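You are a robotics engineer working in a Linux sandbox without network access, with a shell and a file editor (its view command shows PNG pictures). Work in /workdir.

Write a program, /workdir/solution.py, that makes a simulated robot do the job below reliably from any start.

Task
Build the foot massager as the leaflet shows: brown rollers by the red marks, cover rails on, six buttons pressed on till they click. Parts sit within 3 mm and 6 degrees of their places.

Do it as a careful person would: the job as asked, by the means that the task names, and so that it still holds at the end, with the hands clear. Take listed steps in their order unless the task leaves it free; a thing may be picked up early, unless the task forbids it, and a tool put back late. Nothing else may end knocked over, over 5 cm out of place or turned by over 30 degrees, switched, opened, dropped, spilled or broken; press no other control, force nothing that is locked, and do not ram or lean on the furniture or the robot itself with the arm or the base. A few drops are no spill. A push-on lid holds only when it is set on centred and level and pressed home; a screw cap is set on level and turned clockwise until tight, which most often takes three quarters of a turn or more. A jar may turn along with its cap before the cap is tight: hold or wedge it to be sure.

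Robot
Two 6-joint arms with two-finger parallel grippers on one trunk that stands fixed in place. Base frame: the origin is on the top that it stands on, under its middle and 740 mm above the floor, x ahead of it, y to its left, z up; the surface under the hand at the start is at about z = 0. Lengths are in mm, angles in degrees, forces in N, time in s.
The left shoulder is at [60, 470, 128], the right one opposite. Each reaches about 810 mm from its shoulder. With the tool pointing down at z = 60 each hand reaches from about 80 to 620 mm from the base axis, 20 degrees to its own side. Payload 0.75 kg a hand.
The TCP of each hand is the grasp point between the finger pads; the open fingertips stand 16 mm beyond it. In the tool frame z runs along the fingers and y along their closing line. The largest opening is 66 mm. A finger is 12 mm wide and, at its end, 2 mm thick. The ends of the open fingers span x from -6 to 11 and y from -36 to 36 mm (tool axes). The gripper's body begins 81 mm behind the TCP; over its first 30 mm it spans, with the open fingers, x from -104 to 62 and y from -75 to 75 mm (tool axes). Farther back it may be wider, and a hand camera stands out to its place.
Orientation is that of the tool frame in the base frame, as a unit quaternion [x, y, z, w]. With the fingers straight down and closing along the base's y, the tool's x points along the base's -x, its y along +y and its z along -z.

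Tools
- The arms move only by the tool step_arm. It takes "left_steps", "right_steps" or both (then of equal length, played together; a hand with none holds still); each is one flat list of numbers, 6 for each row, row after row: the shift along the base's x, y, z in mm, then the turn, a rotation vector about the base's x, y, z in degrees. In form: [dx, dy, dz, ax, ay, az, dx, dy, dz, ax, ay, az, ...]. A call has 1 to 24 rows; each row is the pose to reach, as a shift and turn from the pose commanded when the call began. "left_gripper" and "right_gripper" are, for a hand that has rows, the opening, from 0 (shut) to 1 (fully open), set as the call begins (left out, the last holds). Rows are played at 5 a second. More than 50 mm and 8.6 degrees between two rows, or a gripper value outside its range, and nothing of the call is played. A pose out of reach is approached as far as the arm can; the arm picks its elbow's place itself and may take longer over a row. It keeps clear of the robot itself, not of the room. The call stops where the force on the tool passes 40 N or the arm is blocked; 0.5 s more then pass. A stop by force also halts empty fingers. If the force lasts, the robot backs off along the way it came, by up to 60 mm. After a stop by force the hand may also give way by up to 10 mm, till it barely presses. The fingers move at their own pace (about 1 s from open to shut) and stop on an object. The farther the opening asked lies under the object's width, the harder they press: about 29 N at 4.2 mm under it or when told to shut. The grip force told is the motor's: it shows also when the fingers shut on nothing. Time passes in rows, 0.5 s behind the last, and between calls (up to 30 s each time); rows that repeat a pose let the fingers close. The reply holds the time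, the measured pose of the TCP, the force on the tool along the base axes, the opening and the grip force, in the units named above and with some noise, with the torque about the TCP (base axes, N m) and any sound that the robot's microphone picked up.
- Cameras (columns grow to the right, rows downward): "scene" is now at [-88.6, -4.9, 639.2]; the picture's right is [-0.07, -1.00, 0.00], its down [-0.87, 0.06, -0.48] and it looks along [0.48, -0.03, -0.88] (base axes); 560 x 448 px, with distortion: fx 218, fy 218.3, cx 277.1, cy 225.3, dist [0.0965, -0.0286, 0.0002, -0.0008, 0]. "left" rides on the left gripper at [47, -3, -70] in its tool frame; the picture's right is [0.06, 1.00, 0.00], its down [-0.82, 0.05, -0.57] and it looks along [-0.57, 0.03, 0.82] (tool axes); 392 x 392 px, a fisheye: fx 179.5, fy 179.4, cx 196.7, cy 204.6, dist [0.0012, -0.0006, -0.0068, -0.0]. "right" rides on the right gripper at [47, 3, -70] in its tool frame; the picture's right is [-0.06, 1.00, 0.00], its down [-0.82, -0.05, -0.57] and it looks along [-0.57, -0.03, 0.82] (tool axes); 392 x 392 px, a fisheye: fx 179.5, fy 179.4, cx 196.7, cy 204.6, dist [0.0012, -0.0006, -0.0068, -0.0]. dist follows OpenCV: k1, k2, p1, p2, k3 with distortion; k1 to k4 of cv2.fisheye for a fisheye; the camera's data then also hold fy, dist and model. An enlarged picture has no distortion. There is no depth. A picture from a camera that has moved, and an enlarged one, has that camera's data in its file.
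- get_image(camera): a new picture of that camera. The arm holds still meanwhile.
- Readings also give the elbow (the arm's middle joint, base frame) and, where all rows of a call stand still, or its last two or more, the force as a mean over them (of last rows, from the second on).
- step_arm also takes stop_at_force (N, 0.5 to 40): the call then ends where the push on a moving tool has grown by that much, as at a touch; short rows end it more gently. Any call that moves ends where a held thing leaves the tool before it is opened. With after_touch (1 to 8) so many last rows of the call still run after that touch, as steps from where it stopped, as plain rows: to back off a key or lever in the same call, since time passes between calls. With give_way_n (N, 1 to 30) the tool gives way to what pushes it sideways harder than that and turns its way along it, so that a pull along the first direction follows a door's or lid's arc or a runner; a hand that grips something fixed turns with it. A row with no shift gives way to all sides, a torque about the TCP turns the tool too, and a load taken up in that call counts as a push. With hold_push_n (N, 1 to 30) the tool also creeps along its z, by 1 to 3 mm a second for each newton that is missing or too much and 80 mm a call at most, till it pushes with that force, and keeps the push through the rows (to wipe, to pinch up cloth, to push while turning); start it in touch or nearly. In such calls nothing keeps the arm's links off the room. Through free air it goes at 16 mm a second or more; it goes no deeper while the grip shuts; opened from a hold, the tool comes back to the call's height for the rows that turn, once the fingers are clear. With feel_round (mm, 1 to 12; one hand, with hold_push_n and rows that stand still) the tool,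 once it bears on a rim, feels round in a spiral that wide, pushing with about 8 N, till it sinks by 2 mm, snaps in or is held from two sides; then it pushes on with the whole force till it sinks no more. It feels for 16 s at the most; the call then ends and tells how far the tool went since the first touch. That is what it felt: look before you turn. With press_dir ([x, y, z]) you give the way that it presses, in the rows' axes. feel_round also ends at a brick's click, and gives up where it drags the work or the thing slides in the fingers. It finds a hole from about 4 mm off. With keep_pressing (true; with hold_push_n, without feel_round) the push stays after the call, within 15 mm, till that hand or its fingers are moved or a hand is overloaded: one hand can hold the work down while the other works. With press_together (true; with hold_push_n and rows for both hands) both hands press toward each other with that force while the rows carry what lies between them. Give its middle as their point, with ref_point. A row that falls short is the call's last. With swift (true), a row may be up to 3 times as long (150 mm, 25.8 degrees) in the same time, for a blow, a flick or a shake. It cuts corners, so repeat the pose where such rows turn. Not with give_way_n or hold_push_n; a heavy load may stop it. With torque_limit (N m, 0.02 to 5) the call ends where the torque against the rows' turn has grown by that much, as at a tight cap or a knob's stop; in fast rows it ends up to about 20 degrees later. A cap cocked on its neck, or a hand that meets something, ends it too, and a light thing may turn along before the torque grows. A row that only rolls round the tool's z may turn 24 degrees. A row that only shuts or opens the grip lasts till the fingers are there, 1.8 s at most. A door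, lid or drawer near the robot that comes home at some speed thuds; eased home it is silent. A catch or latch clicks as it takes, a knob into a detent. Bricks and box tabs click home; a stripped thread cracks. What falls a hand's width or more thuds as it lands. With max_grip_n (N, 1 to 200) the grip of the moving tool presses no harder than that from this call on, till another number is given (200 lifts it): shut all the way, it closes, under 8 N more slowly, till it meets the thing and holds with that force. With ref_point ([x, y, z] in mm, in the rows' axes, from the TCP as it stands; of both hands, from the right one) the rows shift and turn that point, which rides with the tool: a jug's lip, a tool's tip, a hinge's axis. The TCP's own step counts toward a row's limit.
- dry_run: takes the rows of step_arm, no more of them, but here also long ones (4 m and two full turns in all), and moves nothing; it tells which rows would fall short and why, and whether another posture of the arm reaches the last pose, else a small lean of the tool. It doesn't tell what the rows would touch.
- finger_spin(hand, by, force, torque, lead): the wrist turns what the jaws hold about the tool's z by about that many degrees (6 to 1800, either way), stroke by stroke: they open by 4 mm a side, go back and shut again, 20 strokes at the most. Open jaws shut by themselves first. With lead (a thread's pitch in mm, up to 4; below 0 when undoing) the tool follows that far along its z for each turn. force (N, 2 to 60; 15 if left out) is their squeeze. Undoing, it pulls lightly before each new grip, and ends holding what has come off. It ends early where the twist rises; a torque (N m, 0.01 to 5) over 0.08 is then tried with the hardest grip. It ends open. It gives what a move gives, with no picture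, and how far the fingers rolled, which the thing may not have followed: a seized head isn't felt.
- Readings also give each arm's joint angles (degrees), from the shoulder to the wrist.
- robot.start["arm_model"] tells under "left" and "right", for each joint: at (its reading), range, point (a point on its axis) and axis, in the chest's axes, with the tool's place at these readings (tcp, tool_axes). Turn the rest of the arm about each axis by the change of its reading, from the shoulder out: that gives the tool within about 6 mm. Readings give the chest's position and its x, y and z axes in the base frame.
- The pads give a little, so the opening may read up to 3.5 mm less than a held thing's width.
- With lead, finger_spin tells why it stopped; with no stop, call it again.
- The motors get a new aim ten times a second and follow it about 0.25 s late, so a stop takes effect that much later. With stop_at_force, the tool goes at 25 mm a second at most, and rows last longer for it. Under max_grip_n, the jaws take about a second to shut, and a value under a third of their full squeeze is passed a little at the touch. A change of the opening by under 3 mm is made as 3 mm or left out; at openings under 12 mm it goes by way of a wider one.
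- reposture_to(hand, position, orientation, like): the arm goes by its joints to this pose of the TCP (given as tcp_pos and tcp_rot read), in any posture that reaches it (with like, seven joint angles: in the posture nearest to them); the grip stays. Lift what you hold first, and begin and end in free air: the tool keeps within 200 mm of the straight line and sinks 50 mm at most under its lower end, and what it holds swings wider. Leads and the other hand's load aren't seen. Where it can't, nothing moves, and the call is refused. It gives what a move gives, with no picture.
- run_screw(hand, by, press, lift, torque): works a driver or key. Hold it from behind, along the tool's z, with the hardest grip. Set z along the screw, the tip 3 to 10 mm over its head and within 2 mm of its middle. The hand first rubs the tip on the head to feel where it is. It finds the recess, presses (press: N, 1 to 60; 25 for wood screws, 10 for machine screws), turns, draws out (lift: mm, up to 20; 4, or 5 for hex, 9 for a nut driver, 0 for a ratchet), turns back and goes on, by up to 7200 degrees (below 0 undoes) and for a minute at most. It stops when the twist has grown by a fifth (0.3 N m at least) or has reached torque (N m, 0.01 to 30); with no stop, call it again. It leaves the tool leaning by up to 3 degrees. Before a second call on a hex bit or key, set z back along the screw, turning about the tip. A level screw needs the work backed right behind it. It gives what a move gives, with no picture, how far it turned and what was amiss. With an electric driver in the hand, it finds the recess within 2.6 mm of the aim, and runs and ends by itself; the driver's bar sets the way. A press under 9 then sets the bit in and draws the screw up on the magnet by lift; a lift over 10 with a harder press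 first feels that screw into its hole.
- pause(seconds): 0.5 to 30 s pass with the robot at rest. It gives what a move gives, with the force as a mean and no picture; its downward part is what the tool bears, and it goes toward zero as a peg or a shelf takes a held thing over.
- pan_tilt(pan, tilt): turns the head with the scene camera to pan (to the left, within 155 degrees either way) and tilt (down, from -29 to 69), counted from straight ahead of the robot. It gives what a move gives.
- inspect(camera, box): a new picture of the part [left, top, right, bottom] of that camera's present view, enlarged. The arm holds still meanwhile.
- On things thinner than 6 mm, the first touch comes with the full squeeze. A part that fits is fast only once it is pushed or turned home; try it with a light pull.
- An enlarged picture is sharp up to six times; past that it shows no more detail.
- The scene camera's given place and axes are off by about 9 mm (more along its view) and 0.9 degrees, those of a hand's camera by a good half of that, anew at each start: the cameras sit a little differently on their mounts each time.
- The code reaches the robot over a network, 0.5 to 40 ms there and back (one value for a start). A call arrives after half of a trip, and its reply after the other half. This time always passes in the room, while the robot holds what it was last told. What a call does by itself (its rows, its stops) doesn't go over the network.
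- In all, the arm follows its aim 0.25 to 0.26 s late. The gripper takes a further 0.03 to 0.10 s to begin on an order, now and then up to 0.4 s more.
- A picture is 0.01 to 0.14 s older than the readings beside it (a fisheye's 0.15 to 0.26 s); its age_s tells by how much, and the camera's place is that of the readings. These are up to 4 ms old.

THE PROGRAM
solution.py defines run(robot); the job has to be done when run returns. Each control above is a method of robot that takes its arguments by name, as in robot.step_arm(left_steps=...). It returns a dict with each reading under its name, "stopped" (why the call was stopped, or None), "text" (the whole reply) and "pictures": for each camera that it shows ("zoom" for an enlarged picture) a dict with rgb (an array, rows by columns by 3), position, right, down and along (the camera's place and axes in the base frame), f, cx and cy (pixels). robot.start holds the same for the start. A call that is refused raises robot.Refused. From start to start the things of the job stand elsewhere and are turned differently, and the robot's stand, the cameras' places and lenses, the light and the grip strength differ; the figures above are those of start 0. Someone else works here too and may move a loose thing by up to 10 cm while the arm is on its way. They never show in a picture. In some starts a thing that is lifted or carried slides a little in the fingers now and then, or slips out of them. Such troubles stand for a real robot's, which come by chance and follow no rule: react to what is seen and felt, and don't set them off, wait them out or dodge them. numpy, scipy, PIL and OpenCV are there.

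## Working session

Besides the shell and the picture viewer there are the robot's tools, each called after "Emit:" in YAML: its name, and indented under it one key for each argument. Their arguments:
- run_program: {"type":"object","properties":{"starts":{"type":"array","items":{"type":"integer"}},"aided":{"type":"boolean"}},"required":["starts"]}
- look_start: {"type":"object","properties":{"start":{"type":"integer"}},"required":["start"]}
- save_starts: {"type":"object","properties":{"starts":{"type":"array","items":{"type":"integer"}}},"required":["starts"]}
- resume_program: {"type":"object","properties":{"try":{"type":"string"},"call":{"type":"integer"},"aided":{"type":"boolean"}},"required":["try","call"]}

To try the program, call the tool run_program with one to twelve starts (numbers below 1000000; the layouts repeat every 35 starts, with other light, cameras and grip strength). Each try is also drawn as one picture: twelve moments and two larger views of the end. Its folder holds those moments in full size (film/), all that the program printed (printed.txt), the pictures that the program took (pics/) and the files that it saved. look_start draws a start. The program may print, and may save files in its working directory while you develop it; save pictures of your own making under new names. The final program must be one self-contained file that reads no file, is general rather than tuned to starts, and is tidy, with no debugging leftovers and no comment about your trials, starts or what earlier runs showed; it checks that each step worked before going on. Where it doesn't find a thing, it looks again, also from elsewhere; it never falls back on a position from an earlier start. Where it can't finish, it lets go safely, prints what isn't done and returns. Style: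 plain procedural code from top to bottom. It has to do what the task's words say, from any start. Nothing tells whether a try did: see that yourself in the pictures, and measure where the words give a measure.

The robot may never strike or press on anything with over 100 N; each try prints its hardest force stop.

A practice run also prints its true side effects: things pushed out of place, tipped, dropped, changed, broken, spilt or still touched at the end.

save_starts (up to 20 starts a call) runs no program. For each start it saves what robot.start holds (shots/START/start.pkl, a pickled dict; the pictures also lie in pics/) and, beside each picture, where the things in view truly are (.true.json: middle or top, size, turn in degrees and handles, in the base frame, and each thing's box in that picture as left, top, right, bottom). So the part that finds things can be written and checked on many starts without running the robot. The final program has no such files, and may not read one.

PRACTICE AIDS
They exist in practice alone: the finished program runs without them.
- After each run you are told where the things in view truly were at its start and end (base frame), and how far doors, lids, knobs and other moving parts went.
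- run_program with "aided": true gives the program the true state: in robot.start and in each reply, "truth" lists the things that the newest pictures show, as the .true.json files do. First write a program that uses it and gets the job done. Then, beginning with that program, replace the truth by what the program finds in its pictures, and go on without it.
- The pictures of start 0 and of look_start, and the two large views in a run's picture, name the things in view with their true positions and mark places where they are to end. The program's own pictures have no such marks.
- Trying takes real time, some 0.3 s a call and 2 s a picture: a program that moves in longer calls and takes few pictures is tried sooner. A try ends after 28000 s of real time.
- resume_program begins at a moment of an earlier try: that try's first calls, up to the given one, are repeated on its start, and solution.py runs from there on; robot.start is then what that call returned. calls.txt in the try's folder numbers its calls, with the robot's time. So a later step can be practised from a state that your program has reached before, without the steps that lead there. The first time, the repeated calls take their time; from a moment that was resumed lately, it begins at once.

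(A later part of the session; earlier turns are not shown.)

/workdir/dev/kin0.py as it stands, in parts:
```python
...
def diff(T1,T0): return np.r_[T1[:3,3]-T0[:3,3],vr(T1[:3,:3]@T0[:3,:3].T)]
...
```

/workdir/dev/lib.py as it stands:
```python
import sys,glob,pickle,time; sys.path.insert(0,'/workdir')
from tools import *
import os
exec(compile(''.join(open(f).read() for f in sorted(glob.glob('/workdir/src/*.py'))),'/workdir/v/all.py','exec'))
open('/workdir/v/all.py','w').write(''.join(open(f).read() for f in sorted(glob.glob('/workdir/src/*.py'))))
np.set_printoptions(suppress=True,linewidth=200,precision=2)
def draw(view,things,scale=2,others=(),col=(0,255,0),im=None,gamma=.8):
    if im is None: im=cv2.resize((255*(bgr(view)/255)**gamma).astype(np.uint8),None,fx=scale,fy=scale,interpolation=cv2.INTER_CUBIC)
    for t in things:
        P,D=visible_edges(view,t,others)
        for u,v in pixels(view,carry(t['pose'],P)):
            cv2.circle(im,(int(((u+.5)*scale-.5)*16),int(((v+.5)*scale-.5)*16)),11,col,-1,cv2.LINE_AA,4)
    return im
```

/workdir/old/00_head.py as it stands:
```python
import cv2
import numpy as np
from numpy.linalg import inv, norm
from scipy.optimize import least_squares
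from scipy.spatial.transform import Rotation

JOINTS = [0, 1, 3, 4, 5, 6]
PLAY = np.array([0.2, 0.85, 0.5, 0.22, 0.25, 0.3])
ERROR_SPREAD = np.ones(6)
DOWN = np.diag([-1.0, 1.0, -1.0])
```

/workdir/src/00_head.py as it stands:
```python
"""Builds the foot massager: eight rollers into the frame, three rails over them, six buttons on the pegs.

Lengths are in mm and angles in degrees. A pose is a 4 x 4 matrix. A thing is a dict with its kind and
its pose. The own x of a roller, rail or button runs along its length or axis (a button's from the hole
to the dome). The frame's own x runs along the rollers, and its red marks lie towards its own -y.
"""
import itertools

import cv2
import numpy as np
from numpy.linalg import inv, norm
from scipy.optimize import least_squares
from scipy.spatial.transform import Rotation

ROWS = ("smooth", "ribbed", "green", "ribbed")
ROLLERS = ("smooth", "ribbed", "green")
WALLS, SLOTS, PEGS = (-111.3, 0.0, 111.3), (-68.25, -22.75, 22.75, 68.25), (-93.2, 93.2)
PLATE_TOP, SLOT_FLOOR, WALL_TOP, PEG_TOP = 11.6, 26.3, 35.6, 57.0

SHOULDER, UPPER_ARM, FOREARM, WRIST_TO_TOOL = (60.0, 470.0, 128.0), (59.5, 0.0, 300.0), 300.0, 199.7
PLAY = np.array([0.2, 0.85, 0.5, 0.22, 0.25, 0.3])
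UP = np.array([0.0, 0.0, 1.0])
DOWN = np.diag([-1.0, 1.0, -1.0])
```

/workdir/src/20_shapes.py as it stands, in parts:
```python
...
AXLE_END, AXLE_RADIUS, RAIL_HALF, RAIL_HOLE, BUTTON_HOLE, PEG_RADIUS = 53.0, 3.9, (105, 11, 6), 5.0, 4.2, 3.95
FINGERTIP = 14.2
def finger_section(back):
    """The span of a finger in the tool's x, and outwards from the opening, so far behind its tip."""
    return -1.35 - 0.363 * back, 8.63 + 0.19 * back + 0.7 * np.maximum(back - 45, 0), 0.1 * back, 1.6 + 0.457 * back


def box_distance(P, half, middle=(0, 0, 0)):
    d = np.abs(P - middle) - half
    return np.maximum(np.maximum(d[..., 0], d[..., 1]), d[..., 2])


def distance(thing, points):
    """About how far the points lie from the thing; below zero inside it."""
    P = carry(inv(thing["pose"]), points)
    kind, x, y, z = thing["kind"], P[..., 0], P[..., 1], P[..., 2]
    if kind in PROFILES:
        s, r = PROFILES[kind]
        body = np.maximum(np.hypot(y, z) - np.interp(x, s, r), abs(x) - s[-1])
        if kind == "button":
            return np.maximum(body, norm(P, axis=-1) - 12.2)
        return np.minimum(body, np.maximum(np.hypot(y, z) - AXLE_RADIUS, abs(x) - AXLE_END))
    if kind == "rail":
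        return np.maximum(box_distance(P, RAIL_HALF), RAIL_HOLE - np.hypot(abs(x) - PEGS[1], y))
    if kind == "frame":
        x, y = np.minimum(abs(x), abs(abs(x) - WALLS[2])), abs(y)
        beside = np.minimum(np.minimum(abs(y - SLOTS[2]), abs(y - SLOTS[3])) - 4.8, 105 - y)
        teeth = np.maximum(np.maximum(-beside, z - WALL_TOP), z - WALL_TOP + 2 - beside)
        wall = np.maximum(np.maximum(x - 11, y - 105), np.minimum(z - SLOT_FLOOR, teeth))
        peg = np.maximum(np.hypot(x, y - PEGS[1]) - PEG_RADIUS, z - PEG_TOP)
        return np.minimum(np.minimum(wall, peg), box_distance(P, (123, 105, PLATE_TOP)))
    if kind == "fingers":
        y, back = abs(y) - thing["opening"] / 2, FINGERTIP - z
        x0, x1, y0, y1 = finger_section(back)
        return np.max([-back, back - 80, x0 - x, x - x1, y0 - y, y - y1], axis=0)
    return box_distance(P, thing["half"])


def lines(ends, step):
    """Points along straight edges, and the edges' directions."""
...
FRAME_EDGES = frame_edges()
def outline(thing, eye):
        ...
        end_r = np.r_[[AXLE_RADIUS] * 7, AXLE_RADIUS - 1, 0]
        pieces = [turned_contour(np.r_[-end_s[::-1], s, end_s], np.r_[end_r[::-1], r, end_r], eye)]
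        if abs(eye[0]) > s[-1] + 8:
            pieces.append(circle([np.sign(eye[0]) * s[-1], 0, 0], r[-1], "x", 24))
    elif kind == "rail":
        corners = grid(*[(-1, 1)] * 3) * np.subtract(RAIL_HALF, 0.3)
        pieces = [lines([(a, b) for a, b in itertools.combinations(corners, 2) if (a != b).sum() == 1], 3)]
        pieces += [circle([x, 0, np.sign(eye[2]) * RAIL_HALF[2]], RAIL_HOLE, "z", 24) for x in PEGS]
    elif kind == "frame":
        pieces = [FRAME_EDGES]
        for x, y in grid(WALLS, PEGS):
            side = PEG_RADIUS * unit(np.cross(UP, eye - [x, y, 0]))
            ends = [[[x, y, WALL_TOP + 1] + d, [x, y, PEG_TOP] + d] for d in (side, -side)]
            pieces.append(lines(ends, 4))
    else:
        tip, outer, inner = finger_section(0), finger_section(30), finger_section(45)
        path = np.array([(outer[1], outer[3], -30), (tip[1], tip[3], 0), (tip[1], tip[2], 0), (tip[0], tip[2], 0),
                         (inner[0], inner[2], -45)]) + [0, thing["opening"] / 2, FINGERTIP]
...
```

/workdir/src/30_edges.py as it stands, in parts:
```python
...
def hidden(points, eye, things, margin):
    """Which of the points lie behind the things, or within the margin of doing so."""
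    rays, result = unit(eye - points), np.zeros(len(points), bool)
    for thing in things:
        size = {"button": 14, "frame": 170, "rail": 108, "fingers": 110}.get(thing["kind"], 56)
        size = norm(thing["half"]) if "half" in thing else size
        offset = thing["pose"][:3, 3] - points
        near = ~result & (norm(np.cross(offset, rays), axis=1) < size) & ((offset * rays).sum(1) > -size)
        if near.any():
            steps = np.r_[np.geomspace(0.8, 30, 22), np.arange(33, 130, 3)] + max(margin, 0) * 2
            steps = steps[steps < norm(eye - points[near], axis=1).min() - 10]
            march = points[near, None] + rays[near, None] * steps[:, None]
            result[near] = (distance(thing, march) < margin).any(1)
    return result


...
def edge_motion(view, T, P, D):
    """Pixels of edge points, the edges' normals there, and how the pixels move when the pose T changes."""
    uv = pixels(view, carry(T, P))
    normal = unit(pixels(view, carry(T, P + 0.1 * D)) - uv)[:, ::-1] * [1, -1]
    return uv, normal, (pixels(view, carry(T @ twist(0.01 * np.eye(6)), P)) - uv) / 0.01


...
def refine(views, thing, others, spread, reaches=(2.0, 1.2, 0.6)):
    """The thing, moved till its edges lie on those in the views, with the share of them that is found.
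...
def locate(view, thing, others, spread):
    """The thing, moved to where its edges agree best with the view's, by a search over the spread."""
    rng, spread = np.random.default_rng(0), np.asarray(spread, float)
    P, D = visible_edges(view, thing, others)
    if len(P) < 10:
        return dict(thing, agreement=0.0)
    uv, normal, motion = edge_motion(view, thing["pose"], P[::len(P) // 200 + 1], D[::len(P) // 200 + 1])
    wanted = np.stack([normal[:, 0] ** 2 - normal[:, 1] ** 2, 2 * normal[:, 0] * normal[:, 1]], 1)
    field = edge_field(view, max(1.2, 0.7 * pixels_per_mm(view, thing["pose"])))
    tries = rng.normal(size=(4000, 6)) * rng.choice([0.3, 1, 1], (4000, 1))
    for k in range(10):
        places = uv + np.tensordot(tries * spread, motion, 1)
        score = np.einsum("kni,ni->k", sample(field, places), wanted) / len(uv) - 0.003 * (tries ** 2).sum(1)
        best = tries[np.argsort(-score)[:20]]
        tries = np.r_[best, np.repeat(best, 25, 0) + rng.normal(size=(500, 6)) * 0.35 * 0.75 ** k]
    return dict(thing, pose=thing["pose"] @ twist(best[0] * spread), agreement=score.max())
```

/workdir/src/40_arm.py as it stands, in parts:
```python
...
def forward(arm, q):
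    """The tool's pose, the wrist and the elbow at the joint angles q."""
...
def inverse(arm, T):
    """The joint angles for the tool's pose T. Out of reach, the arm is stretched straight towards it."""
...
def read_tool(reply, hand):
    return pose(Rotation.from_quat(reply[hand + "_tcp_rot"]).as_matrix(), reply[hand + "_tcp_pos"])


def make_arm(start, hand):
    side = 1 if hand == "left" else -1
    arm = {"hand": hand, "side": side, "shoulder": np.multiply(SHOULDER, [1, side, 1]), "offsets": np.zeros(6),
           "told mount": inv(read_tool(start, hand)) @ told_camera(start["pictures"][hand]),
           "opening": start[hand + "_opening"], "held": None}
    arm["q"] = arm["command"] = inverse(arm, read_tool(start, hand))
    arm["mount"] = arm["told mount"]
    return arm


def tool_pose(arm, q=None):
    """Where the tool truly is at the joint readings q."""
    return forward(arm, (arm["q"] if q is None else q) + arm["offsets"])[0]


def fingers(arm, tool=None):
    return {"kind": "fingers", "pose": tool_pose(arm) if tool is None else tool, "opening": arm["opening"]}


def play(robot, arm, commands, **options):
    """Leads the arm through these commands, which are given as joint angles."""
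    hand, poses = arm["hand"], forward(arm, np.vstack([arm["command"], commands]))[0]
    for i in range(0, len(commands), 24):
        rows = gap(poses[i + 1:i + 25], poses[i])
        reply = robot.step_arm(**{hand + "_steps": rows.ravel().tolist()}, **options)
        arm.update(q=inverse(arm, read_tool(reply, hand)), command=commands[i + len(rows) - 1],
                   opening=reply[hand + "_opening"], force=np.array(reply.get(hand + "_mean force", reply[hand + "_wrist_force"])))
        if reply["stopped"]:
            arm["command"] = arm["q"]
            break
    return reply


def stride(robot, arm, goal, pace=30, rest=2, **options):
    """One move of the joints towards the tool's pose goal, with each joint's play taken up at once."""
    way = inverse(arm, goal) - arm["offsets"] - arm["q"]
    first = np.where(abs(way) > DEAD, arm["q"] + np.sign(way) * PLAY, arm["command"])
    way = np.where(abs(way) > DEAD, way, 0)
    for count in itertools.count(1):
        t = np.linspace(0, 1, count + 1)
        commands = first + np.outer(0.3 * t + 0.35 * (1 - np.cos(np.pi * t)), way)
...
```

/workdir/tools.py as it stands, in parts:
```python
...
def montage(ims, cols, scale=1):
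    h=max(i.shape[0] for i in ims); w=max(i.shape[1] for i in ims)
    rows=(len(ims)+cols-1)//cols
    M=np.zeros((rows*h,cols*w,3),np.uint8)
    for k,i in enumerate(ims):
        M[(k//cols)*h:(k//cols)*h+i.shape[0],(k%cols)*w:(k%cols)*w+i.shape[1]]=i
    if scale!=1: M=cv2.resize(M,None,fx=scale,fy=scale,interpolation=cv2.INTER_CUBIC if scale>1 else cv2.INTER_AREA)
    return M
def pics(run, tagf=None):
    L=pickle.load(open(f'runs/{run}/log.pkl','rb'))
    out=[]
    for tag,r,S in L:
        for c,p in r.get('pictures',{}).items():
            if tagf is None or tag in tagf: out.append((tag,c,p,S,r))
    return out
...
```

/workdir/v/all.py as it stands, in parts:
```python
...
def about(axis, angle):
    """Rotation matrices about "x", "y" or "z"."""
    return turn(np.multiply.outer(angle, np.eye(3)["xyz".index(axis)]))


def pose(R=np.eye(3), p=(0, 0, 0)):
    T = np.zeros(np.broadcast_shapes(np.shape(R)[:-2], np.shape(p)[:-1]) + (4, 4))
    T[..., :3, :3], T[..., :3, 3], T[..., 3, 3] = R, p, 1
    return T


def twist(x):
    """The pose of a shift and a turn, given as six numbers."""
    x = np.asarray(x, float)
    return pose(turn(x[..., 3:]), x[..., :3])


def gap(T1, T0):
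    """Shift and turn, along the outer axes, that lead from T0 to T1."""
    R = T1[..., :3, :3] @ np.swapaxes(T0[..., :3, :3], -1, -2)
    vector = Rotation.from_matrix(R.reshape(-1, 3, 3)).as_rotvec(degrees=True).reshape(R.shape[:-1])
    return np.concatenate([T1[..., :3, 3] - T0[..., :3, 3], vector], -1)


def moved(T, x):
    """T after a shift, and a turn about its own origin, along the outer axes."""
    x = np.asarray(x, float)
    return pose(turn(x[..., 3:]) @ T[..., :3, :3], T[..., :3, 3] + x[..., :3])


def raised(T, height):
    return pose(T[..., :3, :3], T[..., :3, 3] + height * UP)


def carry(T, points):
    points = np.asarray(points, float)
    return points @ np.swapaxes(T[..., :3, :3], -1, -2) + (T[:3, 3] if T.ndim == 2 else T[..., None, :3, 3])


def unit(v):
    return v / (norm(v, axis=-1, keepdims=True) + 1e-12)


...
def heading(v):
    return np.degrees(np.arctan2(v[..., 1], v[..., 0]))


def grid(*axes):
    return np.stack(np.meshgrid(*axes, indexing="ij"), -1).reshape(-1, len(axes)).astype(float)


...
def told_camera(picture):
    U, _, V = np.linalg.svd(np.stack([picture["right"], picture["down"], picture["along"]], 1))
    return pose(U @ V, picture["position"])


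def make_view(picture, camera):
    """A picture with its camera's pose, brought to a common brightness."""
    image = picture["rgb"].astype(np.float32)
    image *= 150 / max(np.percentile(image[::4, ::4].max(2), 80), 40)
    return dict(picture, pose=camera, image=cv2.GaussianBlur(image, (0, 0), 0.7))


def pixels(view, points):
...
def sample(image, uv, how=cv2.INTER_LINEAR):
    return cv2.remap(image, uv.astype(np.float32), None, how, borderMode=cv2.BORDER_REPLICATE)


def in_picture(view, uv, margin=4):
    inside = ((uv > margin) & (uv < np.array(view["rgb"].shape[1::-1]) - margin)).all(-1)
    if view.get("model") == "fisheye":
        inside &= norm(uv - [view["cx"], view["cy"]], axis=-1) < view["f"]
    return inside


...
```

```bash
cd /workdir && cat > src/50_survey.py <<'E'
# ---------------------------------------------------------------- finding things by their colours

def colour_classes(colours, grey):
    """Which of the colours are those of the things of the job, given the table's grey."""
    L = np.log((colours + 4) / (grey + 4))
    chroma = L[..., [0, 2]] - L[..., [1]]
    hue, strength = heading(chroma), norm(chroma, axis=-1)
    warm = (strength > 0.16) & (hue > -85) & (hue < 15)
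    dark = hue - 25 * L[..., 1] > -33
    red = warm & (chroma[..., 0] > 0.62) & (hue > -30)
    return {"wood": warm & ~dark, "brown": warm & dark & ~red & (L[..., 1] > -1.5), "red": red,
            "green": (strength > 0.25) & (abs(hue) > 165) | (strength > 0.25) & (hue < -110),
            "blue": (strength > 0.2) & (hue > 90) & (hue < 142),
            "pale": (strength > 0.2) & (hue >= 142) & (hue < 165)}


def table_grey(colours):
    L = np.log(colours[colours.min(-1) > 0.6 * np.median(colours)] + 4)
    chroma, middle = L[:, [0, 2]] - L[:, [1]], np.array([0.05, 0.0])
    for radius in (0.2, 0.15, 0.1, 0.06):
        near = norm(chroma - middle, axis=1) <= max(radius, norm(chroma - middle, axis=1).min())
        middle = np.median(chroma[near], 0)
    return np.exp(np.median(L[near], 0)) - 4


def top_view(views, height, leaflet):
    """The colour classes at the table's cells, where the views see them at this height."""
    cells = CELLS + height * UP
    colours, seen = np.zeros(cells.shape, np.float32), np.zeros(cells.shape[:2], bool)
    for view in views:
        uv = pixels(view, cells)
        inside = in_picture(view, uv, 1)
        colours[inside], seen = sample(view["rgb"].astype(np.float32), uv)[inside], seen | inside
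    eye, P = carry(inv(leaflet["pose"]), views[0]["pose"][:3, 3]), carry(inv(leaflet["pose"]), cells)
    crossing = P + (eye - P) * (P[..., :1] / (P[..., :1] - eye[0]))
    seen &= ~((P[..., 0] > 0) & (abs(crossing[..., 1:]) < np.add(leaflet["half"][1:], 6)).all(-1))
    classes = colour_classes(colours, table_grey(colours[seen]))
    return {name: (mask & seen).astype(np.float32) for name, mask in classes.items()}


def footprint(half, yaw, offsets):
    """Which of the offsets lie in a turned rectangle, or in a disc where it has a single measure."""
    P = offsets @ about("z", yaw)[:2, :2]
    return norm(P, axis=-1) < half[0] if len(half) == 1 else (abs(P) < half).all(-1)


def best_footprint(mask, half, step=6):
    """Where the mask fills such a footprint best and is empty around it: the score and the pose."""
    count = int((norm(half) + 14) / CELL) + 1
    offsets = grid(*[np.arange(-count, count + 1) * CELL] * 2).reshape(2 * count + 1, -1, 2)
    best = (-1, None)
    for yaw in range(0, 180 if len(half) == 2 else 1, step):
        core = footprint(half, yaw, offsets)
        rim = footprint(np.add(half, 13), yaw, offsets) & ~footprint(np.add(half, 4), yaw, offsets)
        score = cv2.filter2D(mask, -1, core / core.sum() - 0.6 * rim / rim.sum(), borderType=cv2.BORDER_CONSTANT)
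        score = cv2.GaussianBlur(score, (0, 0), 1)
        if score.max() > best[0]:
            best = score.max(), pose(about("z", yaw), CELLS.reshape(-1, 3)[score.argmax()])
    return best


def covered(T, half):
    """Which of the table's cells lie in the footprint at T."""
    return footprint(half, heading(T[:3, 0]), CELLS[..., :2] - T[:2, 3])


def find_leaflet(view):
    """The leaflet is the bright board that leans behind the work."""
    half = np.array(LEAFLET_HALF, float)
    rim = np.r_[grid([0], np.linspace(-0.9, 0.9, 12), [-1, 1]), grid([0], [-1, 1], np.linspace(-0.9, 0.9, 12))]
    inwards = -7.0 * np.trunc(rim)
    brightness = np.log(view["image"].sum(2) + 10)
    best = np.array([530.0, 0, 0, 32, 1])
    for ranges in ([np.arange(-90, 130, 6), np.arange(-220, 220, 6), np.arange(-15, 16, 3), [0], [0]],
                   [np.arange(-6, 7, 2)] * 2 + [np.arange(-2, 3), [-3, 0, 3], [-0.02, 0, 0.02]]):
        tries = best + grid(*ranges)
        T = pose(about("z", tries[:, 2]) @ about("y", tries[:, 3]) * tries[:, 4, None, None], tries[:, :3] * [1, 1, 0])
        inner, outer = (np.concatenate([sample(brightness, pixels(view, carry(piece, rim * half + half * UP + d)))
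                                        for piece in np.array_split(T, 4)]) for d in (inwards, -inwards))
        best = tries[np.clip(inner - outer, -0.4, 0.4).mean(1).argmax()]
    T = pose(about("z", best[2]) @ about("y", best[3]), best[:3] * [1, 1, 0])
    return {"kind": "leaflet", "pose": T @ pose(p=half * [1, 0, 1]), "half": half}


def find_frame(top):
    """The frame's rough pose in a top view, or None."""
    score, T = best_footprint(top["wood"] + top["red"] + top["brown"] + top["green"], (126, 108), 4)
    if score < 0.55:
        return None
    turns = T @ pose(about("z", [0, 90, 180, 270]))
    marks = [(top["red"][covered(turned @ pose(p=[0, -96, 0]), (95, 22))].sum()
              + top["brown"][covered(turned @ pose(p=[0, -68, 0]), (95, 22))].sum()) for turned in turns]
    return {"kind": "frame", "pose": turns[np.argmax(marks)]} if max(marks) > 300 / CELL ** 2 else None


def find_loose(top, frame):
    """The rough poses of the parts that lie beside the frame."""
    free, parts = ~covered(frame["pose"], (130, 112)), []
    for kind, colour, half, count in (("rail", "wood", (104, 11), 3), ("ribbed", "wood", (43, 15), 4),
                                      ("green", "green", (43, 15), 2), ("smooth", "brown", (43, 15), 2),
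                                      ("button", "brown", (10,), 6)):
        for _ in range(count):
            score, T = best_footprint(top[colour] * free, half, 3 if kind == "rail" else 9)
            if score < (0.62 if kind == "rail" else 0.45):
                break
            parts.append({"kind": kind, "pose": raised(T, RESTING[kind] + 5) @ pose(UPRIGHT[kind])})
            free &= ~covered(T, np.add(half, 7))
    return parts


def find_furnishings(top):
    """The mats that the parts lie on, and the basket."""
    things, blue = [], cv2.morphologyEx(top["blue"], cv2.MORPH_OPEN, np.ones((3, 3))) * (CELLS[..., 0] > 60)
    filled = cv2.morphologyEx(blue, cv2.MORPH_CLOSE, np.ones((25, 25)))
    for _ in range(2):
        score, T = best_footprint(filled, MAT_HALF[:2], 3)
        if score > 0.5:
            things.append({"kind": "mat", "pose": raised(T, MAT_HALF[2]), "half": MAT_HALF})
            filled *= ~covered(T, MAT_HALF[:2])
    pale = CELLS[cv2.morphologyEx(top["pale"], cv2.MORPH_OPEN, np.ones((7, 7))) * (CELLS[..., 0] > 60) > 0]
    if len(pale) > 100:
        low, high = pale.min(0), pale.max(0) + 110 * UP
        things.append({"kind": "basket", "pose": pose(p=(low + high) / 2), "half": (high - low) / 2})
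    return things


E
python3 - <<'E'
s=open('/workdir/src/00_head.py').read()
s=s.replace('''DOWN = np.diag([-1.0, 1.0, -1.0])
''','''DOWN = np.diag([-1.0, 1.0, -1.0])
RESTING = {"smooth": 15.3, "ribbed": 15.3, "green": 15.5, "rail": 6.0, "button": 9.0}
UPRIGHT = dict.fromkeys(RESTING, np.eye(3)) | {"button": np.array([[0, 0, -1], [0, 1, 0], [1, 0, 0.0]])}
LEAFLET_HALF, MAT_HALF = (3, 214, 153), (145, 105, 4)
CELL = 2.5
CELLS = np.stack(np.meshgrid(np.arange(-10, 690, CELL), np.arange(-510, 600, CELL), 0, indexing="ij"), -1)[:, :, 0]
''')
open('/workdir/src/00_head.py','w').write(s)
E
cat > dev/s2.py <<'E'
from lib import *
COL={'wood':(90,180,230),'brown':(30,50,120),'red':(0,0,255),'green':(0,200,0),'blue':(160,60,0),'pale':(250,220,160)}
def topim(top,things,scale=1.4):
    im=np.full(CELLS.shape,110,np.uint8)
    for k,m in top.items(): im[m>0]=COL[k]
    im=cv2.resize(im,None,fx=scale,fy=scale,interpolation=cv2.INTER_NEAREST)
    for t in things:
        h=t.get('half',{'frame':(124,106),'rail':(105,11),'button':(0,10)}.get(t['kind'],(43,15)))
        c=carry(t['pose'],[(h[0]*a,h[1]*b,0) for a,b in((1,1),(1,-1),(-1,-1),(-1,1))]) if t['kind']!='button' else t['pose'][:3,3]+[(11*a,11*b,0) for a,b in((1,1),(1,-1),(-1,-1),(-1,1))]
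        if t['kind']=='frame': c=np.r_[c[:2],carry(t['pose'],[(0,-140,0)]),c[2:]]
        p=((c[:,:2]-CELLS[0,0,:2])/CELL+.5)[:,::-1]*scale
        cv2.polylines(im,[(p*16).astype(np.int32)],True,{'ribbed':(255,0,255),'smooth':(0,255,255)}.get(t['kind'],(255,255,255)),1,cv2.LINE_AA,4)
    return im[::-1,::-1].copy()
if __name__=='__main__':
  ims=[]
  for s in (4,5,12,26,27,31):
    P=pics(f'009_start{s}',['scene','tile']); V=[make_view(p,told_camera(p)) for t,c,p,S,r in P]; t0=time.time()
    L=find_leaflet(V[0]); t1=time.time(); top=top_view(V,16,L); F=find_frame(top); t2=time.time(); parts=find_loose(top,F); t3=time.time(); fu=find_furnishings(top_view(V,4,L))
    print(s,carry(L['pose'],[0,0,-153]),F['pose'][:2,3],heading(F['pose'][:3,0]),len(parts),[t['kind'] for t in fu],np.diff([t0,t1,t2,t3,time.time()]))
    ims.append(topim(top,[F]+parts+fu))
  cv2.imwrite('v/a.png',montage(ims,3))
E
cd /workdir && python3 dev/s2.py
```

```text
4 [522.54  41.91  -1.59] [350.  45.] 172.0 17 ['mat', 'mat', 'basket'] [0.16 0.31 1.54 0.77]
5 [550.54  22.    -1.59] [355.  30.] 92.0 17 ['mat', 'mat'] [0.14 0.38 1.82 0.82]
12 [536.62  -4.09  -1.45] [230.   5.] 0.0 17 ['mat', 'mat'] [0.15 0.38 1.82 0.8 ]
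26 [544.54 -25.82  -1.59] [247.5  32.5] -104.0 17 ['mat', 'mat'] [0.16 0.39 1.78 0.91]
27 [550.62  29.91  -1.45] [377.5  37.5] 88.0 17 ['mat', 'mat'] [0.17 0.37 1.85 0.92]
31 [528.54  55.91  -1.59] [292.5  30. ] -88.00000000000003 17 ['mat', 'mat'] [0.13 0.39 1.93 0.93]
```

View /workdir/v/a.png

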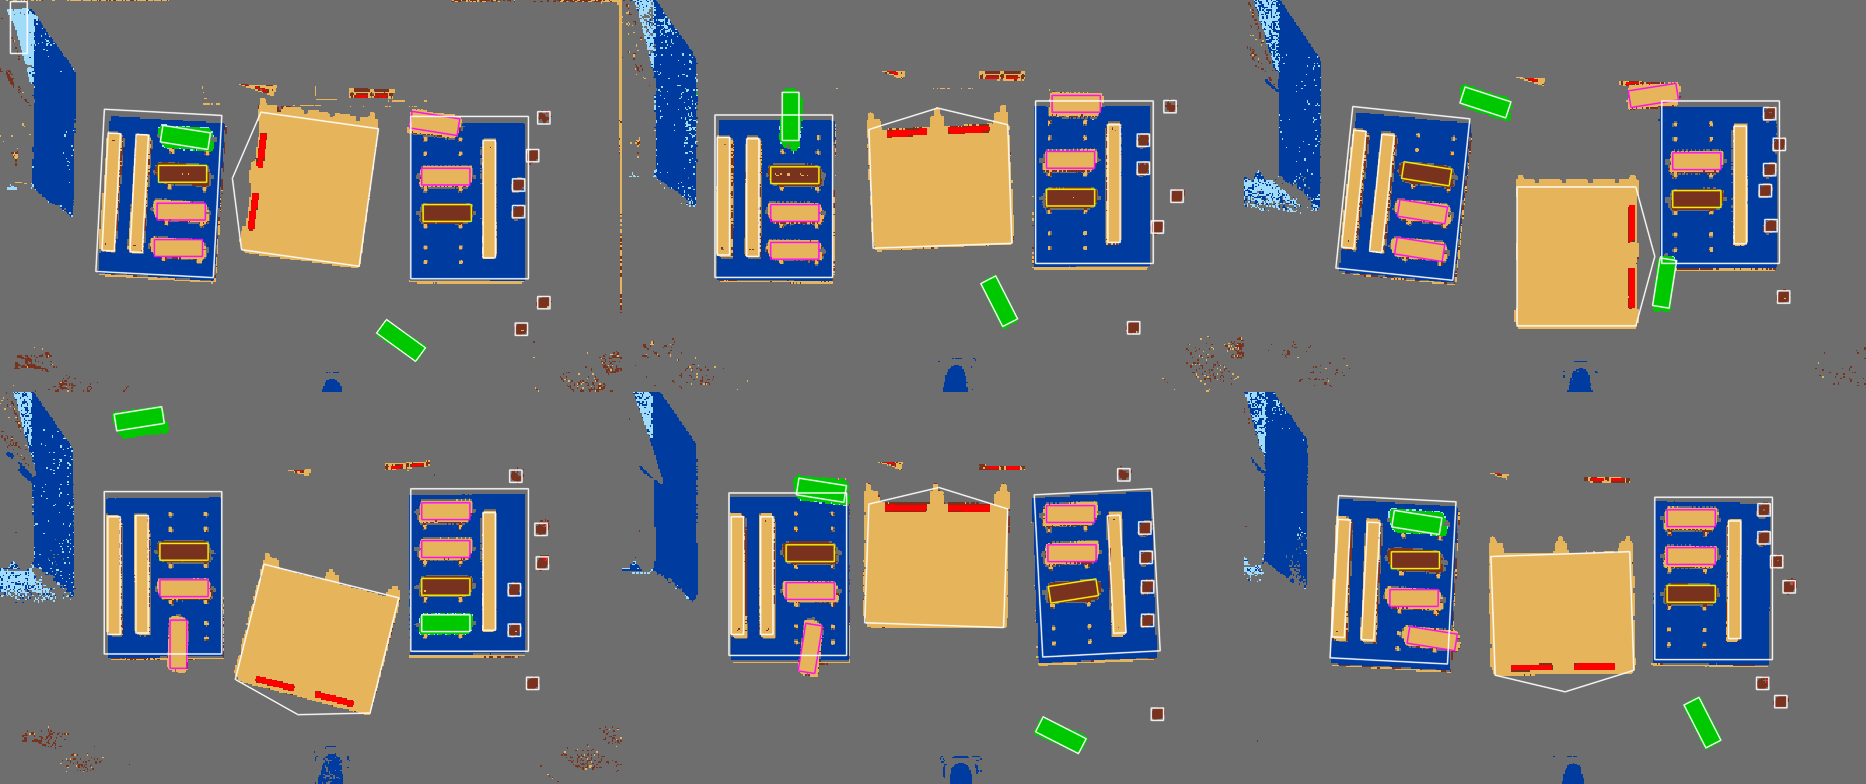

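```bash
cd /workdir && python3 - <<'E'
s=open('src/50_survey.py').read()
s=s.replace('''            "blue": (strength > 0.2) & (hue > 90) & (hue < 142),
            "pale": (strength > 0.2) & (hue >= 142) & (hue < 165)}''','''            "blue": (strength > 0.2) & (hue > 90) & (hue < 165)}''')
a=s.index('def find_furnishings')
s=s[:a]+'''def find_furnishings(top):
    """The blue mats that the parts lie on, and what else is large and blue: the basket."""
    things, blue = [], cv2.morphologyEx(top["blue"], cv2.MORPH_OPEN, np.ones((3, 3))) * (CELLS[..., 0] > 60)
    filled = np.maximum(blue, 0.6 * (top["wood"] + top["brown"] + top["green"]))
    for _ in range(2):
        score, T = best_footprint(filled, MAT_HALF[:2], 2)
        if score > 0.5 and blue[covered(T, MAT_HALF[:2])].mean() > 0.3:
            things.append({"kind": "mat", "pose": raised(T, MAT_HALF[2]), "half": MAT_HALF})
            for mask in (filled, blue):
                mask[covered(T, np.add(MAT_HALF[:2], 8))] = 0
    rest = CELLS[cv2.morphologyEx(blue, cv2.MORPH_OPEN, np.ones((9, 9))) > 0]
    if len(rest) > 300:
        low, high = rest.min(0), rest.max(0) + 105 * UP
        things.append({"kind": "basket", "pose": pose(p=(low + high) / 2), "half": (high - low) / 2})
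    return things


'''
open('src/50_survey.py','w').write(s)

s=open('src/40_arm.py').read()
a=s.index('def make_arm')
s=s[:a]+'''def make_arm(start, hand):
    side = 1 if hand == "left" else -1
    arm = {"hand": hand, "side": side, "shoulder": np.multiply(SHOULDER, [1, side, 1]), "offsets": np.zeros(6),
           "told mount": inv(read_tool(start, hand)) @ told_camera(start["pictures"][hand]),
           "opening": start[hand + "_opening"], "held": None, "way": np.zeros(6), "parked": False}
    arm["q"], arm["mount"] = inverse(arm, read_tool(start, hand)), arm["told mount"]
    arm["command"] = arm["q"] + SAG
    return arm


def tool_pose(arm, q=None):
    """Where the tool truly is at the joint readings q."""
    return forward(arm, (arm["q"] if q is None else q) + arm["offsets"])[0]


def readings_for(arm, tool):
    return inverse(arm, tool) - arm["offsets"]


def fingers(arm, tool=None):
    return {"kind": "fingers", "pose": tool_pose(arm) if tool is None else tool, "opening": arm["opening"]}


def held_part(arm, tool=None):
    """The part in the hand, with its pose in the room."""
    return dict(arm["held"], pose=(tool_pose(arm) if tool is None else tool) @ arm["held"]["pose"])


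def strain(arm, tools):
    """How ill these poses of the tool suit the arm; infinite where it can't take them."""
    q = readings_for(arm, tools)
    room = np.minimum(q - LOWEST, HIGHEST - q).min(-1)
    room = np.where(tools[..., 1, 3] * arm["side"] > -240, room, -1)
    return np.where(room > 0, 2 * np.exp(-abs(room) / 10) + (q[..., 3] / 70) ** 2, np.inf)


def send(robot, arm, commands, **options):
    """Leads the arm through these commands, which are given as joint angles. Gives the last reply."""
    hand, poses = arm["hand"], forward(arm, np.vstack([arm["command"], commands]))[0]
    for i in range(0, len(commands), 24):
        rows = gap(poses[i + 1:i + 25], poses[i])
        reply = robot.step_arm(**{hand + "_steps": rows.ravel().tolist()}, **options)
        arm.update(q=inverse(arm, read_tool(reply, hand)), command=commands[i + len(rows) - 1], parked=False,
                   opening=reply[hand + "_opening"],
                   force=np.array(reply.get(hand + "_mean force", reply[hand + "_wrist_force"])))
        if reply["stopped"]:
            arm["command"] = arm["q"] + SAG
            break
    return reply


def arc(start, end, count, lift=0):
    """Joint angles that ease from start to end, with the upper arm lifted by so much on the way."""
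    t = np.linspace(0, 1, count + 1)
    q = start + np.outer(0.3 * t + 0.35 * (1 - np.cos(np.pi * t)), end - start)
    q[:, 1] -= lift * 4 * t * (1 - t)
    return q


def glide(robot, arm, command, pace=8, lift=0, rest=2, **options):
    """Eases the command to these joint angles, by pace mm a row at the most, and lets the arm come to rest."""
    for count in itertools.count(2):
        commands = arc(arm["command"], command, count, lift)
        poses = forward(arm, commands)[0]
        steps = gap(poses[1:], poses[:-1])
        if norm(steps[:, :3], axis=1).max() < pace and norm(steps[:, 3:], axis=1).max() < 7.5:
            return send(robot, arm, np.vstack([commands[1:]] + [command] * rest), **options)


def reach(robot, arm, tool, pace=12, lift=0, **options):
    """Moves the tool to this pose, with the play of the joints allowed for. Tells whether it went unhindered."""
    q = readings_for(arm, tool)
    arm["way"] = np.where(abs(q - arm["q"]) > 0.15, np.sign(q - arm["q"]), arm["way"])
    if lift:
        arm["way"][1] = 1
    reply = glide(robot, arm, q + SAG + 0.7 * PLAY * arm["way"], pace, lift, **options)
    return not reply["stopped"]


def nudge(robot, arm, anchor, goal, weights):
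    """One small correction that brings the anchor, a pose fixed to the tool, nearer to the goal."""
    here = tool_pose(arm) @ anchor
    J = (gap(tool_pose(arm, arm["q"] + 0.01 * np.eye(6)) @ anchor, here) * weights / 0.01).T
    step = np.linalg.solve(J.T @ J + np.diag([0.8, 4, 2, 0.5, 0.5, 0.3]) ** 2, J.T @ (gap(goal, here) * weights))
    turns_back = (np.sign(step) != arm["way"]) & (abs(step) > 0.05)
    arm["way"] = np.where(turns_back, np.sign(step), arm["way"])
    return glide(robot, arm, arm["command"] + 0.8 * step + turns_back * arm["way"] * PLAY, 3)


def settle(robot, arm, anchor, goal, weights, tries=8):
    """Corrects the arm till the anchor's weighted error is under 1. Tells whether that came about."""
    for attempt in range(tries + 1):
        if norm(gap(goal, tool_pose(arm) @ anchor) * weights) < 1:
            return True
        if attempt == tries or nudge(robot, arm, anchor, goal, np.divide(weights, weights[0]))["stopped"]:
            return False


def set_fingers(robot, arm, opening):
    send(robot, arm, np.tile(arm["command"], (5, 1)), **{arm["hand"] + "_gripper": min(opening / 66, 1.0)})


'''
open('src/40_arm.py','w').write(s)

s=open('src/00_head.py').read()
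s=s.replace('''PLAY = np.array([0.2, 0.85, 0.5, 0.22, 0.25, 0.3])
''','''LOWEST, HIGHEST = np.array([-165, -95, 30, -120, 12, -167]), np.array([165, 67, 171, 120, 122, 167])
SAG, PLAY = np.array([0, -0.87, -0.27, 0, -0.07, 0]), np.array([0.2, 0.85, 0.5, 0.22, 0.25, 0.3])
PARK, TRAVEL_HEIGHT = (260, 420, 280), 85
''')
open('src/00_head.py','w').write(s)

s=open('src/20_shapes.py').read()
s=s.replace('''    return box_distance(P, thing["half"])
''','''    if kind == "post":
        return np.maximum(np.hypot(x, y) - thing["half"][0], abs(z) - thing["half"][2])
    return box_distance(P, thing["half"])
''')
s=s.replace('''    elif kind == "frame":
        pieces = [FRAME_EDGES]''','''    elif kind == "mat":
        corners = np.multiply([(1, 1, 1), (1, -1, 1), (-1, -1, 1), (-1, 1, 1)], MAT_HALF)
        pieces = [lines(list(zip(corners, np.roll(corners, 1, 0))), 3)]
    elif kind == "frame":
        pieces = [FRAME_EDGES]''')
open('src/20_shapes.py','w').write(s)

s=open('src/30_edges.py').read()
s=s.replace('''    uv, normal, motion = edge_motion(view, thing["pose"], P[::len(P) // 200 + 1], D[::len(P) // 200 + 1])
''','''    uv, normal, motion = edge_motion(view, thing["pose"], P, D)
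    A = (motion * normal).sum(2).T * spread
    leverage = ((A @ inv(A.T @ A + 30 * len(A) ** 0.5 * np.eye(6))) * A).sum(1)
    shares = np.cumsum(leverage + 0.5 * leverage.mean())
    chosen = np.searchsorted(shares, (np.arange(200) + 0.5) / 200 * shares[-1])
    uv, normal, motion = uv[chosen], normal[chosen], motion[:, chosen]
''')
open('src/30_edges.py','w').write(s)
E
cat > src/60_room.py <<'E'
# ---------------------------------------------------------------- keeping clear

def make_seats():
    """The places of the parts in the frame's axes, step by step as the leaflet has them."""
    steps = [[(kind, pose(p=[side * WALLS[2] / 2, y, SLOT_FLOOR + AXLE_RADIUS])) for side in (-1, 1)]
             for kind, y in zip(ROWS, SLOTS)]
    steps.append([("rail", pose(about("z", 90), [x, 0, WALL_TOP + RAIL_HALF[2]])) for x in WALLS])
    steps.append([("button", pose(UPRIGHT["button"], [x, y, WALL_TOP + 2 * RAIL_HALF[2] + RESTING["button"]]))
                  for x, y in grid(WALLS, PEGS)])
    return [[{"kind": kind, "place": place, "filled": False} for kind, place in step] for step in steps]


def make_world(robot):
    arms = [make_arm(robot.start, hand) for hand in ("left", "right")]
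    posts = [(-20, 0, 30, 700), (-20, 0, 55, 40)]
    posts += [(*arm["shoulder"][:2], radius, height) for arm in arms for radius, height in ((108, 25), (72, 190))]
    return {"robot": robot, "arms": arms, "steps": make_seats(), "frame": None, "loose": [], "furnishings": [],
            "scene error": np.eye(4),
            "posts": [{"kind": "post", "pose": pose(p=[x, y, height / 2]), "half": (radius, radius, height / 2)}
                      for x, y, radius, height in posts]}


def seated(world, seat):
    return {"kind": seat["kind"], "pose": world["frame"]["pose"] @ seat["place"]}


def assembly(world):
    """The frame and the parts that are on it."""
    if world["frame"] is None:
        return []
    return [world["frame"]] + [seated(world, seat) for step in world["steps"] for seat in step if seat["filled"]]


def everything(world):
    return world["posts"] + world["furnishings"] + world["loose"] + assembly(world)


def hand_points(opening):
    """Points on the fingers, the gripper and the wrist in the tool's axes, and the room that each needs."""
    x0, x1, y0, y1 = finger_section(back := np.array([0, 2.5, 5, 8, 12, 16, 21, 27, 34, 42, 51, 60]))
    finger = np.concatenate([np.stack([x0 + share * (x1 - x0), side * (opening / 2 + y), FINGERTIP - back], 1)
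                             for share in (0, 0.5, 1) for y in (y0, y1) for side in (-1, 1)])
    body = np.r_[grid([-20, 25], np.linspace(-75, 75, 8), [-60, -100]), grid([35, 62], [-14, 14], [-57, -85]),
                 grid(np.linspace(-104, -25, 5), [-25, 0, 25], [-81, -135]),
                 grid([-45, 45], [-45, 45], [-130, -170, -210, -245])]
    return np.r_[finger, body], np.r_[1.0 + 0.1 * (FINGERTIP - finger[:, 2]), np.full(len(body), 9.0)]


def part_points(part):
    """Points along a part's axis, and the room that each needs."""
    length, radius = {"rail": (105, 13), "button": (0, 12)}.get(part["kind"], (53, 16))
    points = carry(part["pose"], grid(np.linspace(-length, length, 1 + length // 7), [0], [0]))
    return points, np.full(len(points), radius)


def clearance(points, room, things, floor=0.0):
    """How much more room than they need these points have, from the things and from the floor."""
    least = (points[..., 2] - room).min() - floor
    low, high = points.reshape(-1, 3).min(0), points.reshape(-1, 3).max(0)
    for thing in things:
        middle = thing["pose"][:3, 3]
        if norm(np.clip(middle, low, high) - middle) < thing_size(thing) + 40:
            least = min(least, (distance(thing, points) - room).min())
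    return least


def load_points(arm, opening=None):
    """The points of the hand and of what it holds."""
    pieces = [hand_points(arm["opening"] if opening is None else opening)]
    pieces += [part_points(arm["held"])] if arm["held"] else []
    return [np.concatenate(piece) for piece in zip(*pieces)]


def hovering(tool, points, room):
    """The tool's pose, raised till all its points are at travelling height."""
    return raised(tool, max(0.0, TRAVEL_HEIGHT - (carry(tool, points)[:, 2] - room).min()))


def travel(world, arm, tool, opening=None):
    """Takes the tool to this pose on an arc that keeps clear of everything, once the other arm is out of the way."""
    robot, (points, room) = world["robot"], load_points(arm, max(arm["opening"], opening or 0))
    for other in world["arms"]:
        if other is not arm and not other["parked"]:
            park(world, other)
    return fly(robot, arm, tool, points, room, everything(world), opening)


def fly(robot, arm, tool, points, room, things, opening=None):
    above = hovering(tool_pose(arm), points, room)
    if above[2, 3] > tool_pose(arm)[2, 3] + 8:
        reach(robot, arm, above, 20)
    goal, lifts = readings_for(arm, tool), (0, 5, 10, 16, 24, 34, 46)
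    spare = [min(8, clearance(carry(tool_pose(arm, arc(arm["q"], goal, 24, lift)[2:-2]), points), room, things,
                              TRAVEL_HEIGHT - 20)) for lift in lifts]
    options = {} if opening is None else {arm["hand"] + "_gripper": min(opening / 66, 1.0)}
    arrived = reach(robot, arm, tool, 40, lifts[np.argmax(spare)], **options)
    lag = arm["command"] - arm["q"] - SAG
    arm["command"] = arm["command"] - (lag - np.clip(lag, -1.2 * PLAY - 0.1, 1.2 * PLAY + 0.1))
    return arrived


def park(world, arm):
    """Takes the arm to its own side, where it hides nothing."""
    tool = pose(DOWN, np.multiply(PARK, [1, arm["side"], 1]))
    fly(world["robot"], arm, tool, *load_points(arm), everything(world))
    arm["parked"] = True


# ---------------------------------------------------------------- looking

def box_around(view, points, margin):
    uv, size = pixels(view, points).reshape(-1, 2), np.array(view["rgb"].shape[1::-1])
    return np.r_[np.clip(uv.min(0) - margin, 0, size - 24), np.clip(uv.max(0) + margin, 24, size)].astype(int).tolist()


def scene_view(world, points=None):
    """A picture from the head: the whole view, or these points enlarged."""
    if points is None:
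        picture = world["robot"].get_image(camera="scene")["pictures"]["scene"]
    else:
        box = box_around(world["scene"], points, 2)
        picture = world["robot"].inspect(camera="scene", box=box)["pictures"]["zoom"]
    return make_view(picture, world["scene error"] @ told_camera(picture))


def hand_view(world, arm, points=None):
    """A picture from the hand: the whole view, or these points enlarged."""
    robot, hand = world["robot"], arm["hand"]
    if points is None:
        picture = robot.get_image(camera=hand)["pictures"][hand]
    else:
        lens = dict(robot.start["pictures"][hand], pose=tool_pose(arm) @ arm["mount"])
        picture = robot.inspect(camera=hand, box=box_around(lens, points, 4))["pictures"]["zoom"]
    arm["q"] = inverse(arm, told_camera(picture) @ inv(arm["told mount"]))
    return make_view(picture, tool_pose(arm) @ arm["mount"])


def corners(thing, margin):
    """The corners of a box around the thing."""
    half = {"button": (10, 10, 10), "rail": RAIL_HALF, "frame": (124, 106, 30)}.get(thing["kind"], (53, 15, 15))
    middle = 30 * UP if thing["kind"] == "frame" else 0
    return carry(thing["pose"], middle + grid(*[(-1, 1)] * 3) * np.add(half, margin))


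def fit_frame(world, views, rough, spread, others=()):
    """The frame as the views show it near the rough pose, or None."""
    others = list(others) + [dict(seat, pose=rough["pose"] @ seat["place"])
                             for step in world["steps"] for seat in step if seat["filled"]]
    for share in (1, 0.4):
        rough = locate(views[0], rough, others, np.multiply(spread, share))
    frame = refine(views, rough, others, spread, (2.5, 1.5, 0.8))
    return frame if frame["agreement"] > 0.2 and frame["share"] > 0.4 else None


def survey(world):
    """Looks the table over from the head, with the arms out of the way. Tells whether the frame is found."""
    for arm in world["arms"]:
        if not arm["parked"]:
            park(world, arm)
    world["scene"] = scene_view(world)
    leaflet = find_leaflet(world["scene"])
    views = [world["scene"]] + [scene_view(world, grid(xs, ys, [0])) for xs in ((300, 690), (0, 340))
                                for ys in ((-510, 30), (-30, 510))]
    top = top_view(views, 16, leaflet)
    rough = find_frame(top)
    if rough is None:
        return False
    frame = fit_frame(world, [scene_view(world, corners(rough, 10))], rough, [5, 5, 8, 1, 1, 2])
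    world.update(frame=frame or rough, leaflet=leaflet, loose=find_loose(top, frame or rough),
                 furnishings=[leaflet] + find_furnishings(top_view(views, 8, leaflet)))
    return frame is not None


# ---------------------------------------------------------------- calibration

def find_mount(robot, arm):
    """Finds how the hand's camera sits, from the fingers in its picture."""
    view = make_view(robot.start["pictures"][arm["hand"]], arm["told mount"])
    hand = locate(view, fingers(arm, np.eye(4)), [], [5, 5, 5, 0.5, 0.5, 0.5])
    hand = refine([view], hand, [], [3, 3, 3, 0.5, 0.5, 0.7])
    if hand["share"] > 0.5:
        arm["mount"] = inv(hand["pose"]) @ arm["told mount"]


def viewpoints(world, arm, count):
    """Poses of the tool, as unlike as may be, from which the hand's camera sees the whole frame."""
    yaw, tilt, height = grid(np.arange(0, 360, 15), [-15, 0, 15, 30], [150, 200]).T
    tools = pose(about("z", yaw) @ DOWN @ about("y", tilt))
    camera = tools @ arm["mount"]
    along = unit(camera[:, :3, 2] + 0.1 * camera[:, :3, 1])
    places = world["frame"]["pose"][:3, 3] + along * ((height + 50) / along[:, 2])[:, None]
    tools[:, :3, 3] = places - camera[:, :3, 3]
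    points, room = load_points(arm)
    tools = np.array([tool for tool in tools[strain(arm, tools) < 1.2]
                      if clearance(carry(tool, points), room, everything(world), TRAVEL_HEIGHT) > 25])
    q, chosen = inverse(arm, tools) * [1, 1, 1, 0.5, 1, 0.25], [np.argmin(strain(arm, tools))]
    while len(chosen) < count:
        chosen.append(norm(q[:, None] - q[chosen], axis=2).min(1).argmax())
    return tools[sorted(chosen, key=lambda k: q[k, 5])]


def calibrate(world):
    """Finds the errors of the joints and of the cameras from views of the frame. Tells whether that worked."""
    arms, before, sightings = world["arms"], world["frame"]["pose"], []
    for number, arm in enumerate(arms):
        for tool in viewpoints(world, arm, 5):
            travel(world, arm, tool)
            view = hand_view(world, arm)
            rough = find_frame(top_view([view], 16, world["leaflet"]))
            frame = rough and fit_frame(world, [view], rough, [6, 6, 10, 3, 3, 2], [fingers(arm)])
            if frame:
                sightings.append((number, arm["q"], inv(frame["pose"]) @ view["pose"]))
    if np.bincount([number for number, _, _ in sightings], minlength=2).min() < 3:
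        return False
    if not survey(world) or norm(gap(world["frame"]["pose"], before)[[0, 1, 5]]) > 4:
        return False
    start = pose(about("z", heading(before[:3, 0])), before[:3, 3] * [1, 1, 0])

    def unpack(x):
        return moved(start, [x[0], x[1], 0, 0, 0, x[2]]), x[3:15].reshape(2, 6), x[15:].reshape(2, 6)

    def errors(x):
        frame, offsets, mounts = unpack(x)
        ahead, found = pose(p=100 * UP), []
        for number, q, camera in sightings:
            model = forward(arms[number], q + offsets[number])[0] @ arms[number]["mount"] @ twist(mounts[number])
            found.append(gap(frame @ camera @ ahead, model @ ahead) * [1, 1, 1, 3, 3, 3])
        return np.r_[np.ravel(found), x[:3] / [15, 15, 2], offsets.ravel() / 4, (mounts / [0.6, 0.6, 0.6, 0.3, 0.3, 0.3]).ravel()]

    solution = least_squares(errors, least_squares(errors, np.zeros(27)).x, loss="soft_l1", f_scale=0.7)
    if np.median(abs(solution.fun[:6 * len(sightings)])) > 1:
        return False
    frame, offsets, mounts = unpack(solution.x)
    for arm, offset, mount in zip(arms, offsets, mounts):
        arm.update(offsets=offset, mount=arm["mount"] @ twist(mount))
    world["scene error"] = frame @ inv(world["frame"]["pose"]) @ world["scene error"]
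    return survey(world)


E
python3 - <<'E'
s=open('/workdir/src/30_edges.py').read()
s=s.replace('''        size = {"button": 14, "frame": 170, "rail": 108, "fingers": 110}.get(thing["kind"], 56)
        size = norm(thing["half"]) if "half" in thing else size
        offset = thing["pose"][:3, 3] - points
''','''        size, offset = thing_size(thing), thing["pose"][:3, 3] - points
''')
open('/workdir/src/30_edges.py','w').write(s)
s=open('/workdir/src/20_shapes.py').read()
s=s.replace('''def box_distance(''','''def thing_size(thing):
    """How far the thing reaches from its origin."""
    if "half" in thing:
        return norm(thing["half"])
    return {"button": 14, "frame": 170, "rail": 108, "fingers": 110}.get(thing["kind"], 56)


def box_distance(''')
open('/workdir/src/20_shapes.py','w').write(s)
E
cat > dev/s3.py <<'E'
from lib import *
D=pickle.load(open('v/cal.pkl','rb')); ims=[]
for s in (4,5,12,26,27,31):
    P=pics(f'009_start{s}'); sc=[p for t,c,p,S,r in P if t=='scene'][0]; L=find_leaflet(make_view(sc,told_camera(sc)))
    world=dict(steps=make_seats()); out=[]
    for t,c,p,S,r in [x for x in P if x[0]=='cal'][::2]:
        v=make_view(p,told_camera(p)); rough=find_frame(top_view([v],16,L))
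        fg=dict(kind='fingers',pose=read_tool(S,c),opening=66)
        f=rough and fit_frame(world,[v],rough,[6,6,10,3,3,2],[fg])
        out.append('R' if not rough else 'F' if not f else '%.2f/%.2f/%.0f'%(f['agreement'],f['share'],norm(f['pose'][:3,3]-D[s][1][:3,3])))
        if not f or f['share']<.6: ims.append(draw(v,[f or rough] if rough else [],1))
    print(s,*out)
cv2.imwrite('v/a.png',montage(ims[:20],5))
E
cd /workdir && time python3 dev/s3.py
```

```text
4 F 0.50/0.61/13 0.62/0.66/10 R F F 0.56/0.67/15 0.55/0.70/13 R 0.29/0.45/35 F 0.52/0.60/14 0.54/0.60/14 0.51/0.63/24 0.61/0.72/19 F
5 0.54/0.67/16 0.64/0.64/12 0.55/0.57/12 F 0.67/0.75/16 F 0.49/0.64/11 0.74/0.75/14 R 0.53/0.59/7 0.67/0.76/7 R 0.51/0.55/6 0.48/0.54/5 0.56/0.70/7 0.61/0.77/5
12 F 0.51/0.63/16 F 0.67/0.69/11 0.55/0.69/15 0.46/0.54/21 0.65/0.73/13 0.58/0.65/11 R R R F R 0.58/0.62/14 F F
26 0.44/0.62/17 0.49/0.74/17 0.64/0.69/17 0.42/0.59/18 0.53/0.75/11 R F 0.68/0.68/15 0.61/0.64/18 F 0.49/0.61/15 0.64/0.68/9 0.65/0.68/15 0.50/0.61/15 R 0.49/0.61/14
27 0.44/0.64/18 0.59/0.72/15 0.50/0.76/15 R 0.56/0.60/13 R 0.51/0.66/14 0.41/0.57/17 0.46/0.72/27 0.49/0.75/38 F R R 0.63/0.73/26 0.23/0.43/21 0.59/0.74/29
31 0.26/0.47/17 R 0.70/0.79/13 0.77/0.81/13 0.60/0.62/9 0.65/0.73/16 0.61/0.68/13 0.46/0.79/18 0.72/0.72/6 F 0.66/0.69/7 0.53/0.76/16 0.61/0.82/14 0.58/0.62/7 F 0.61/0.75/7
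real	0m47.864s
user	0m59.917s
sys	0m0.666s
```

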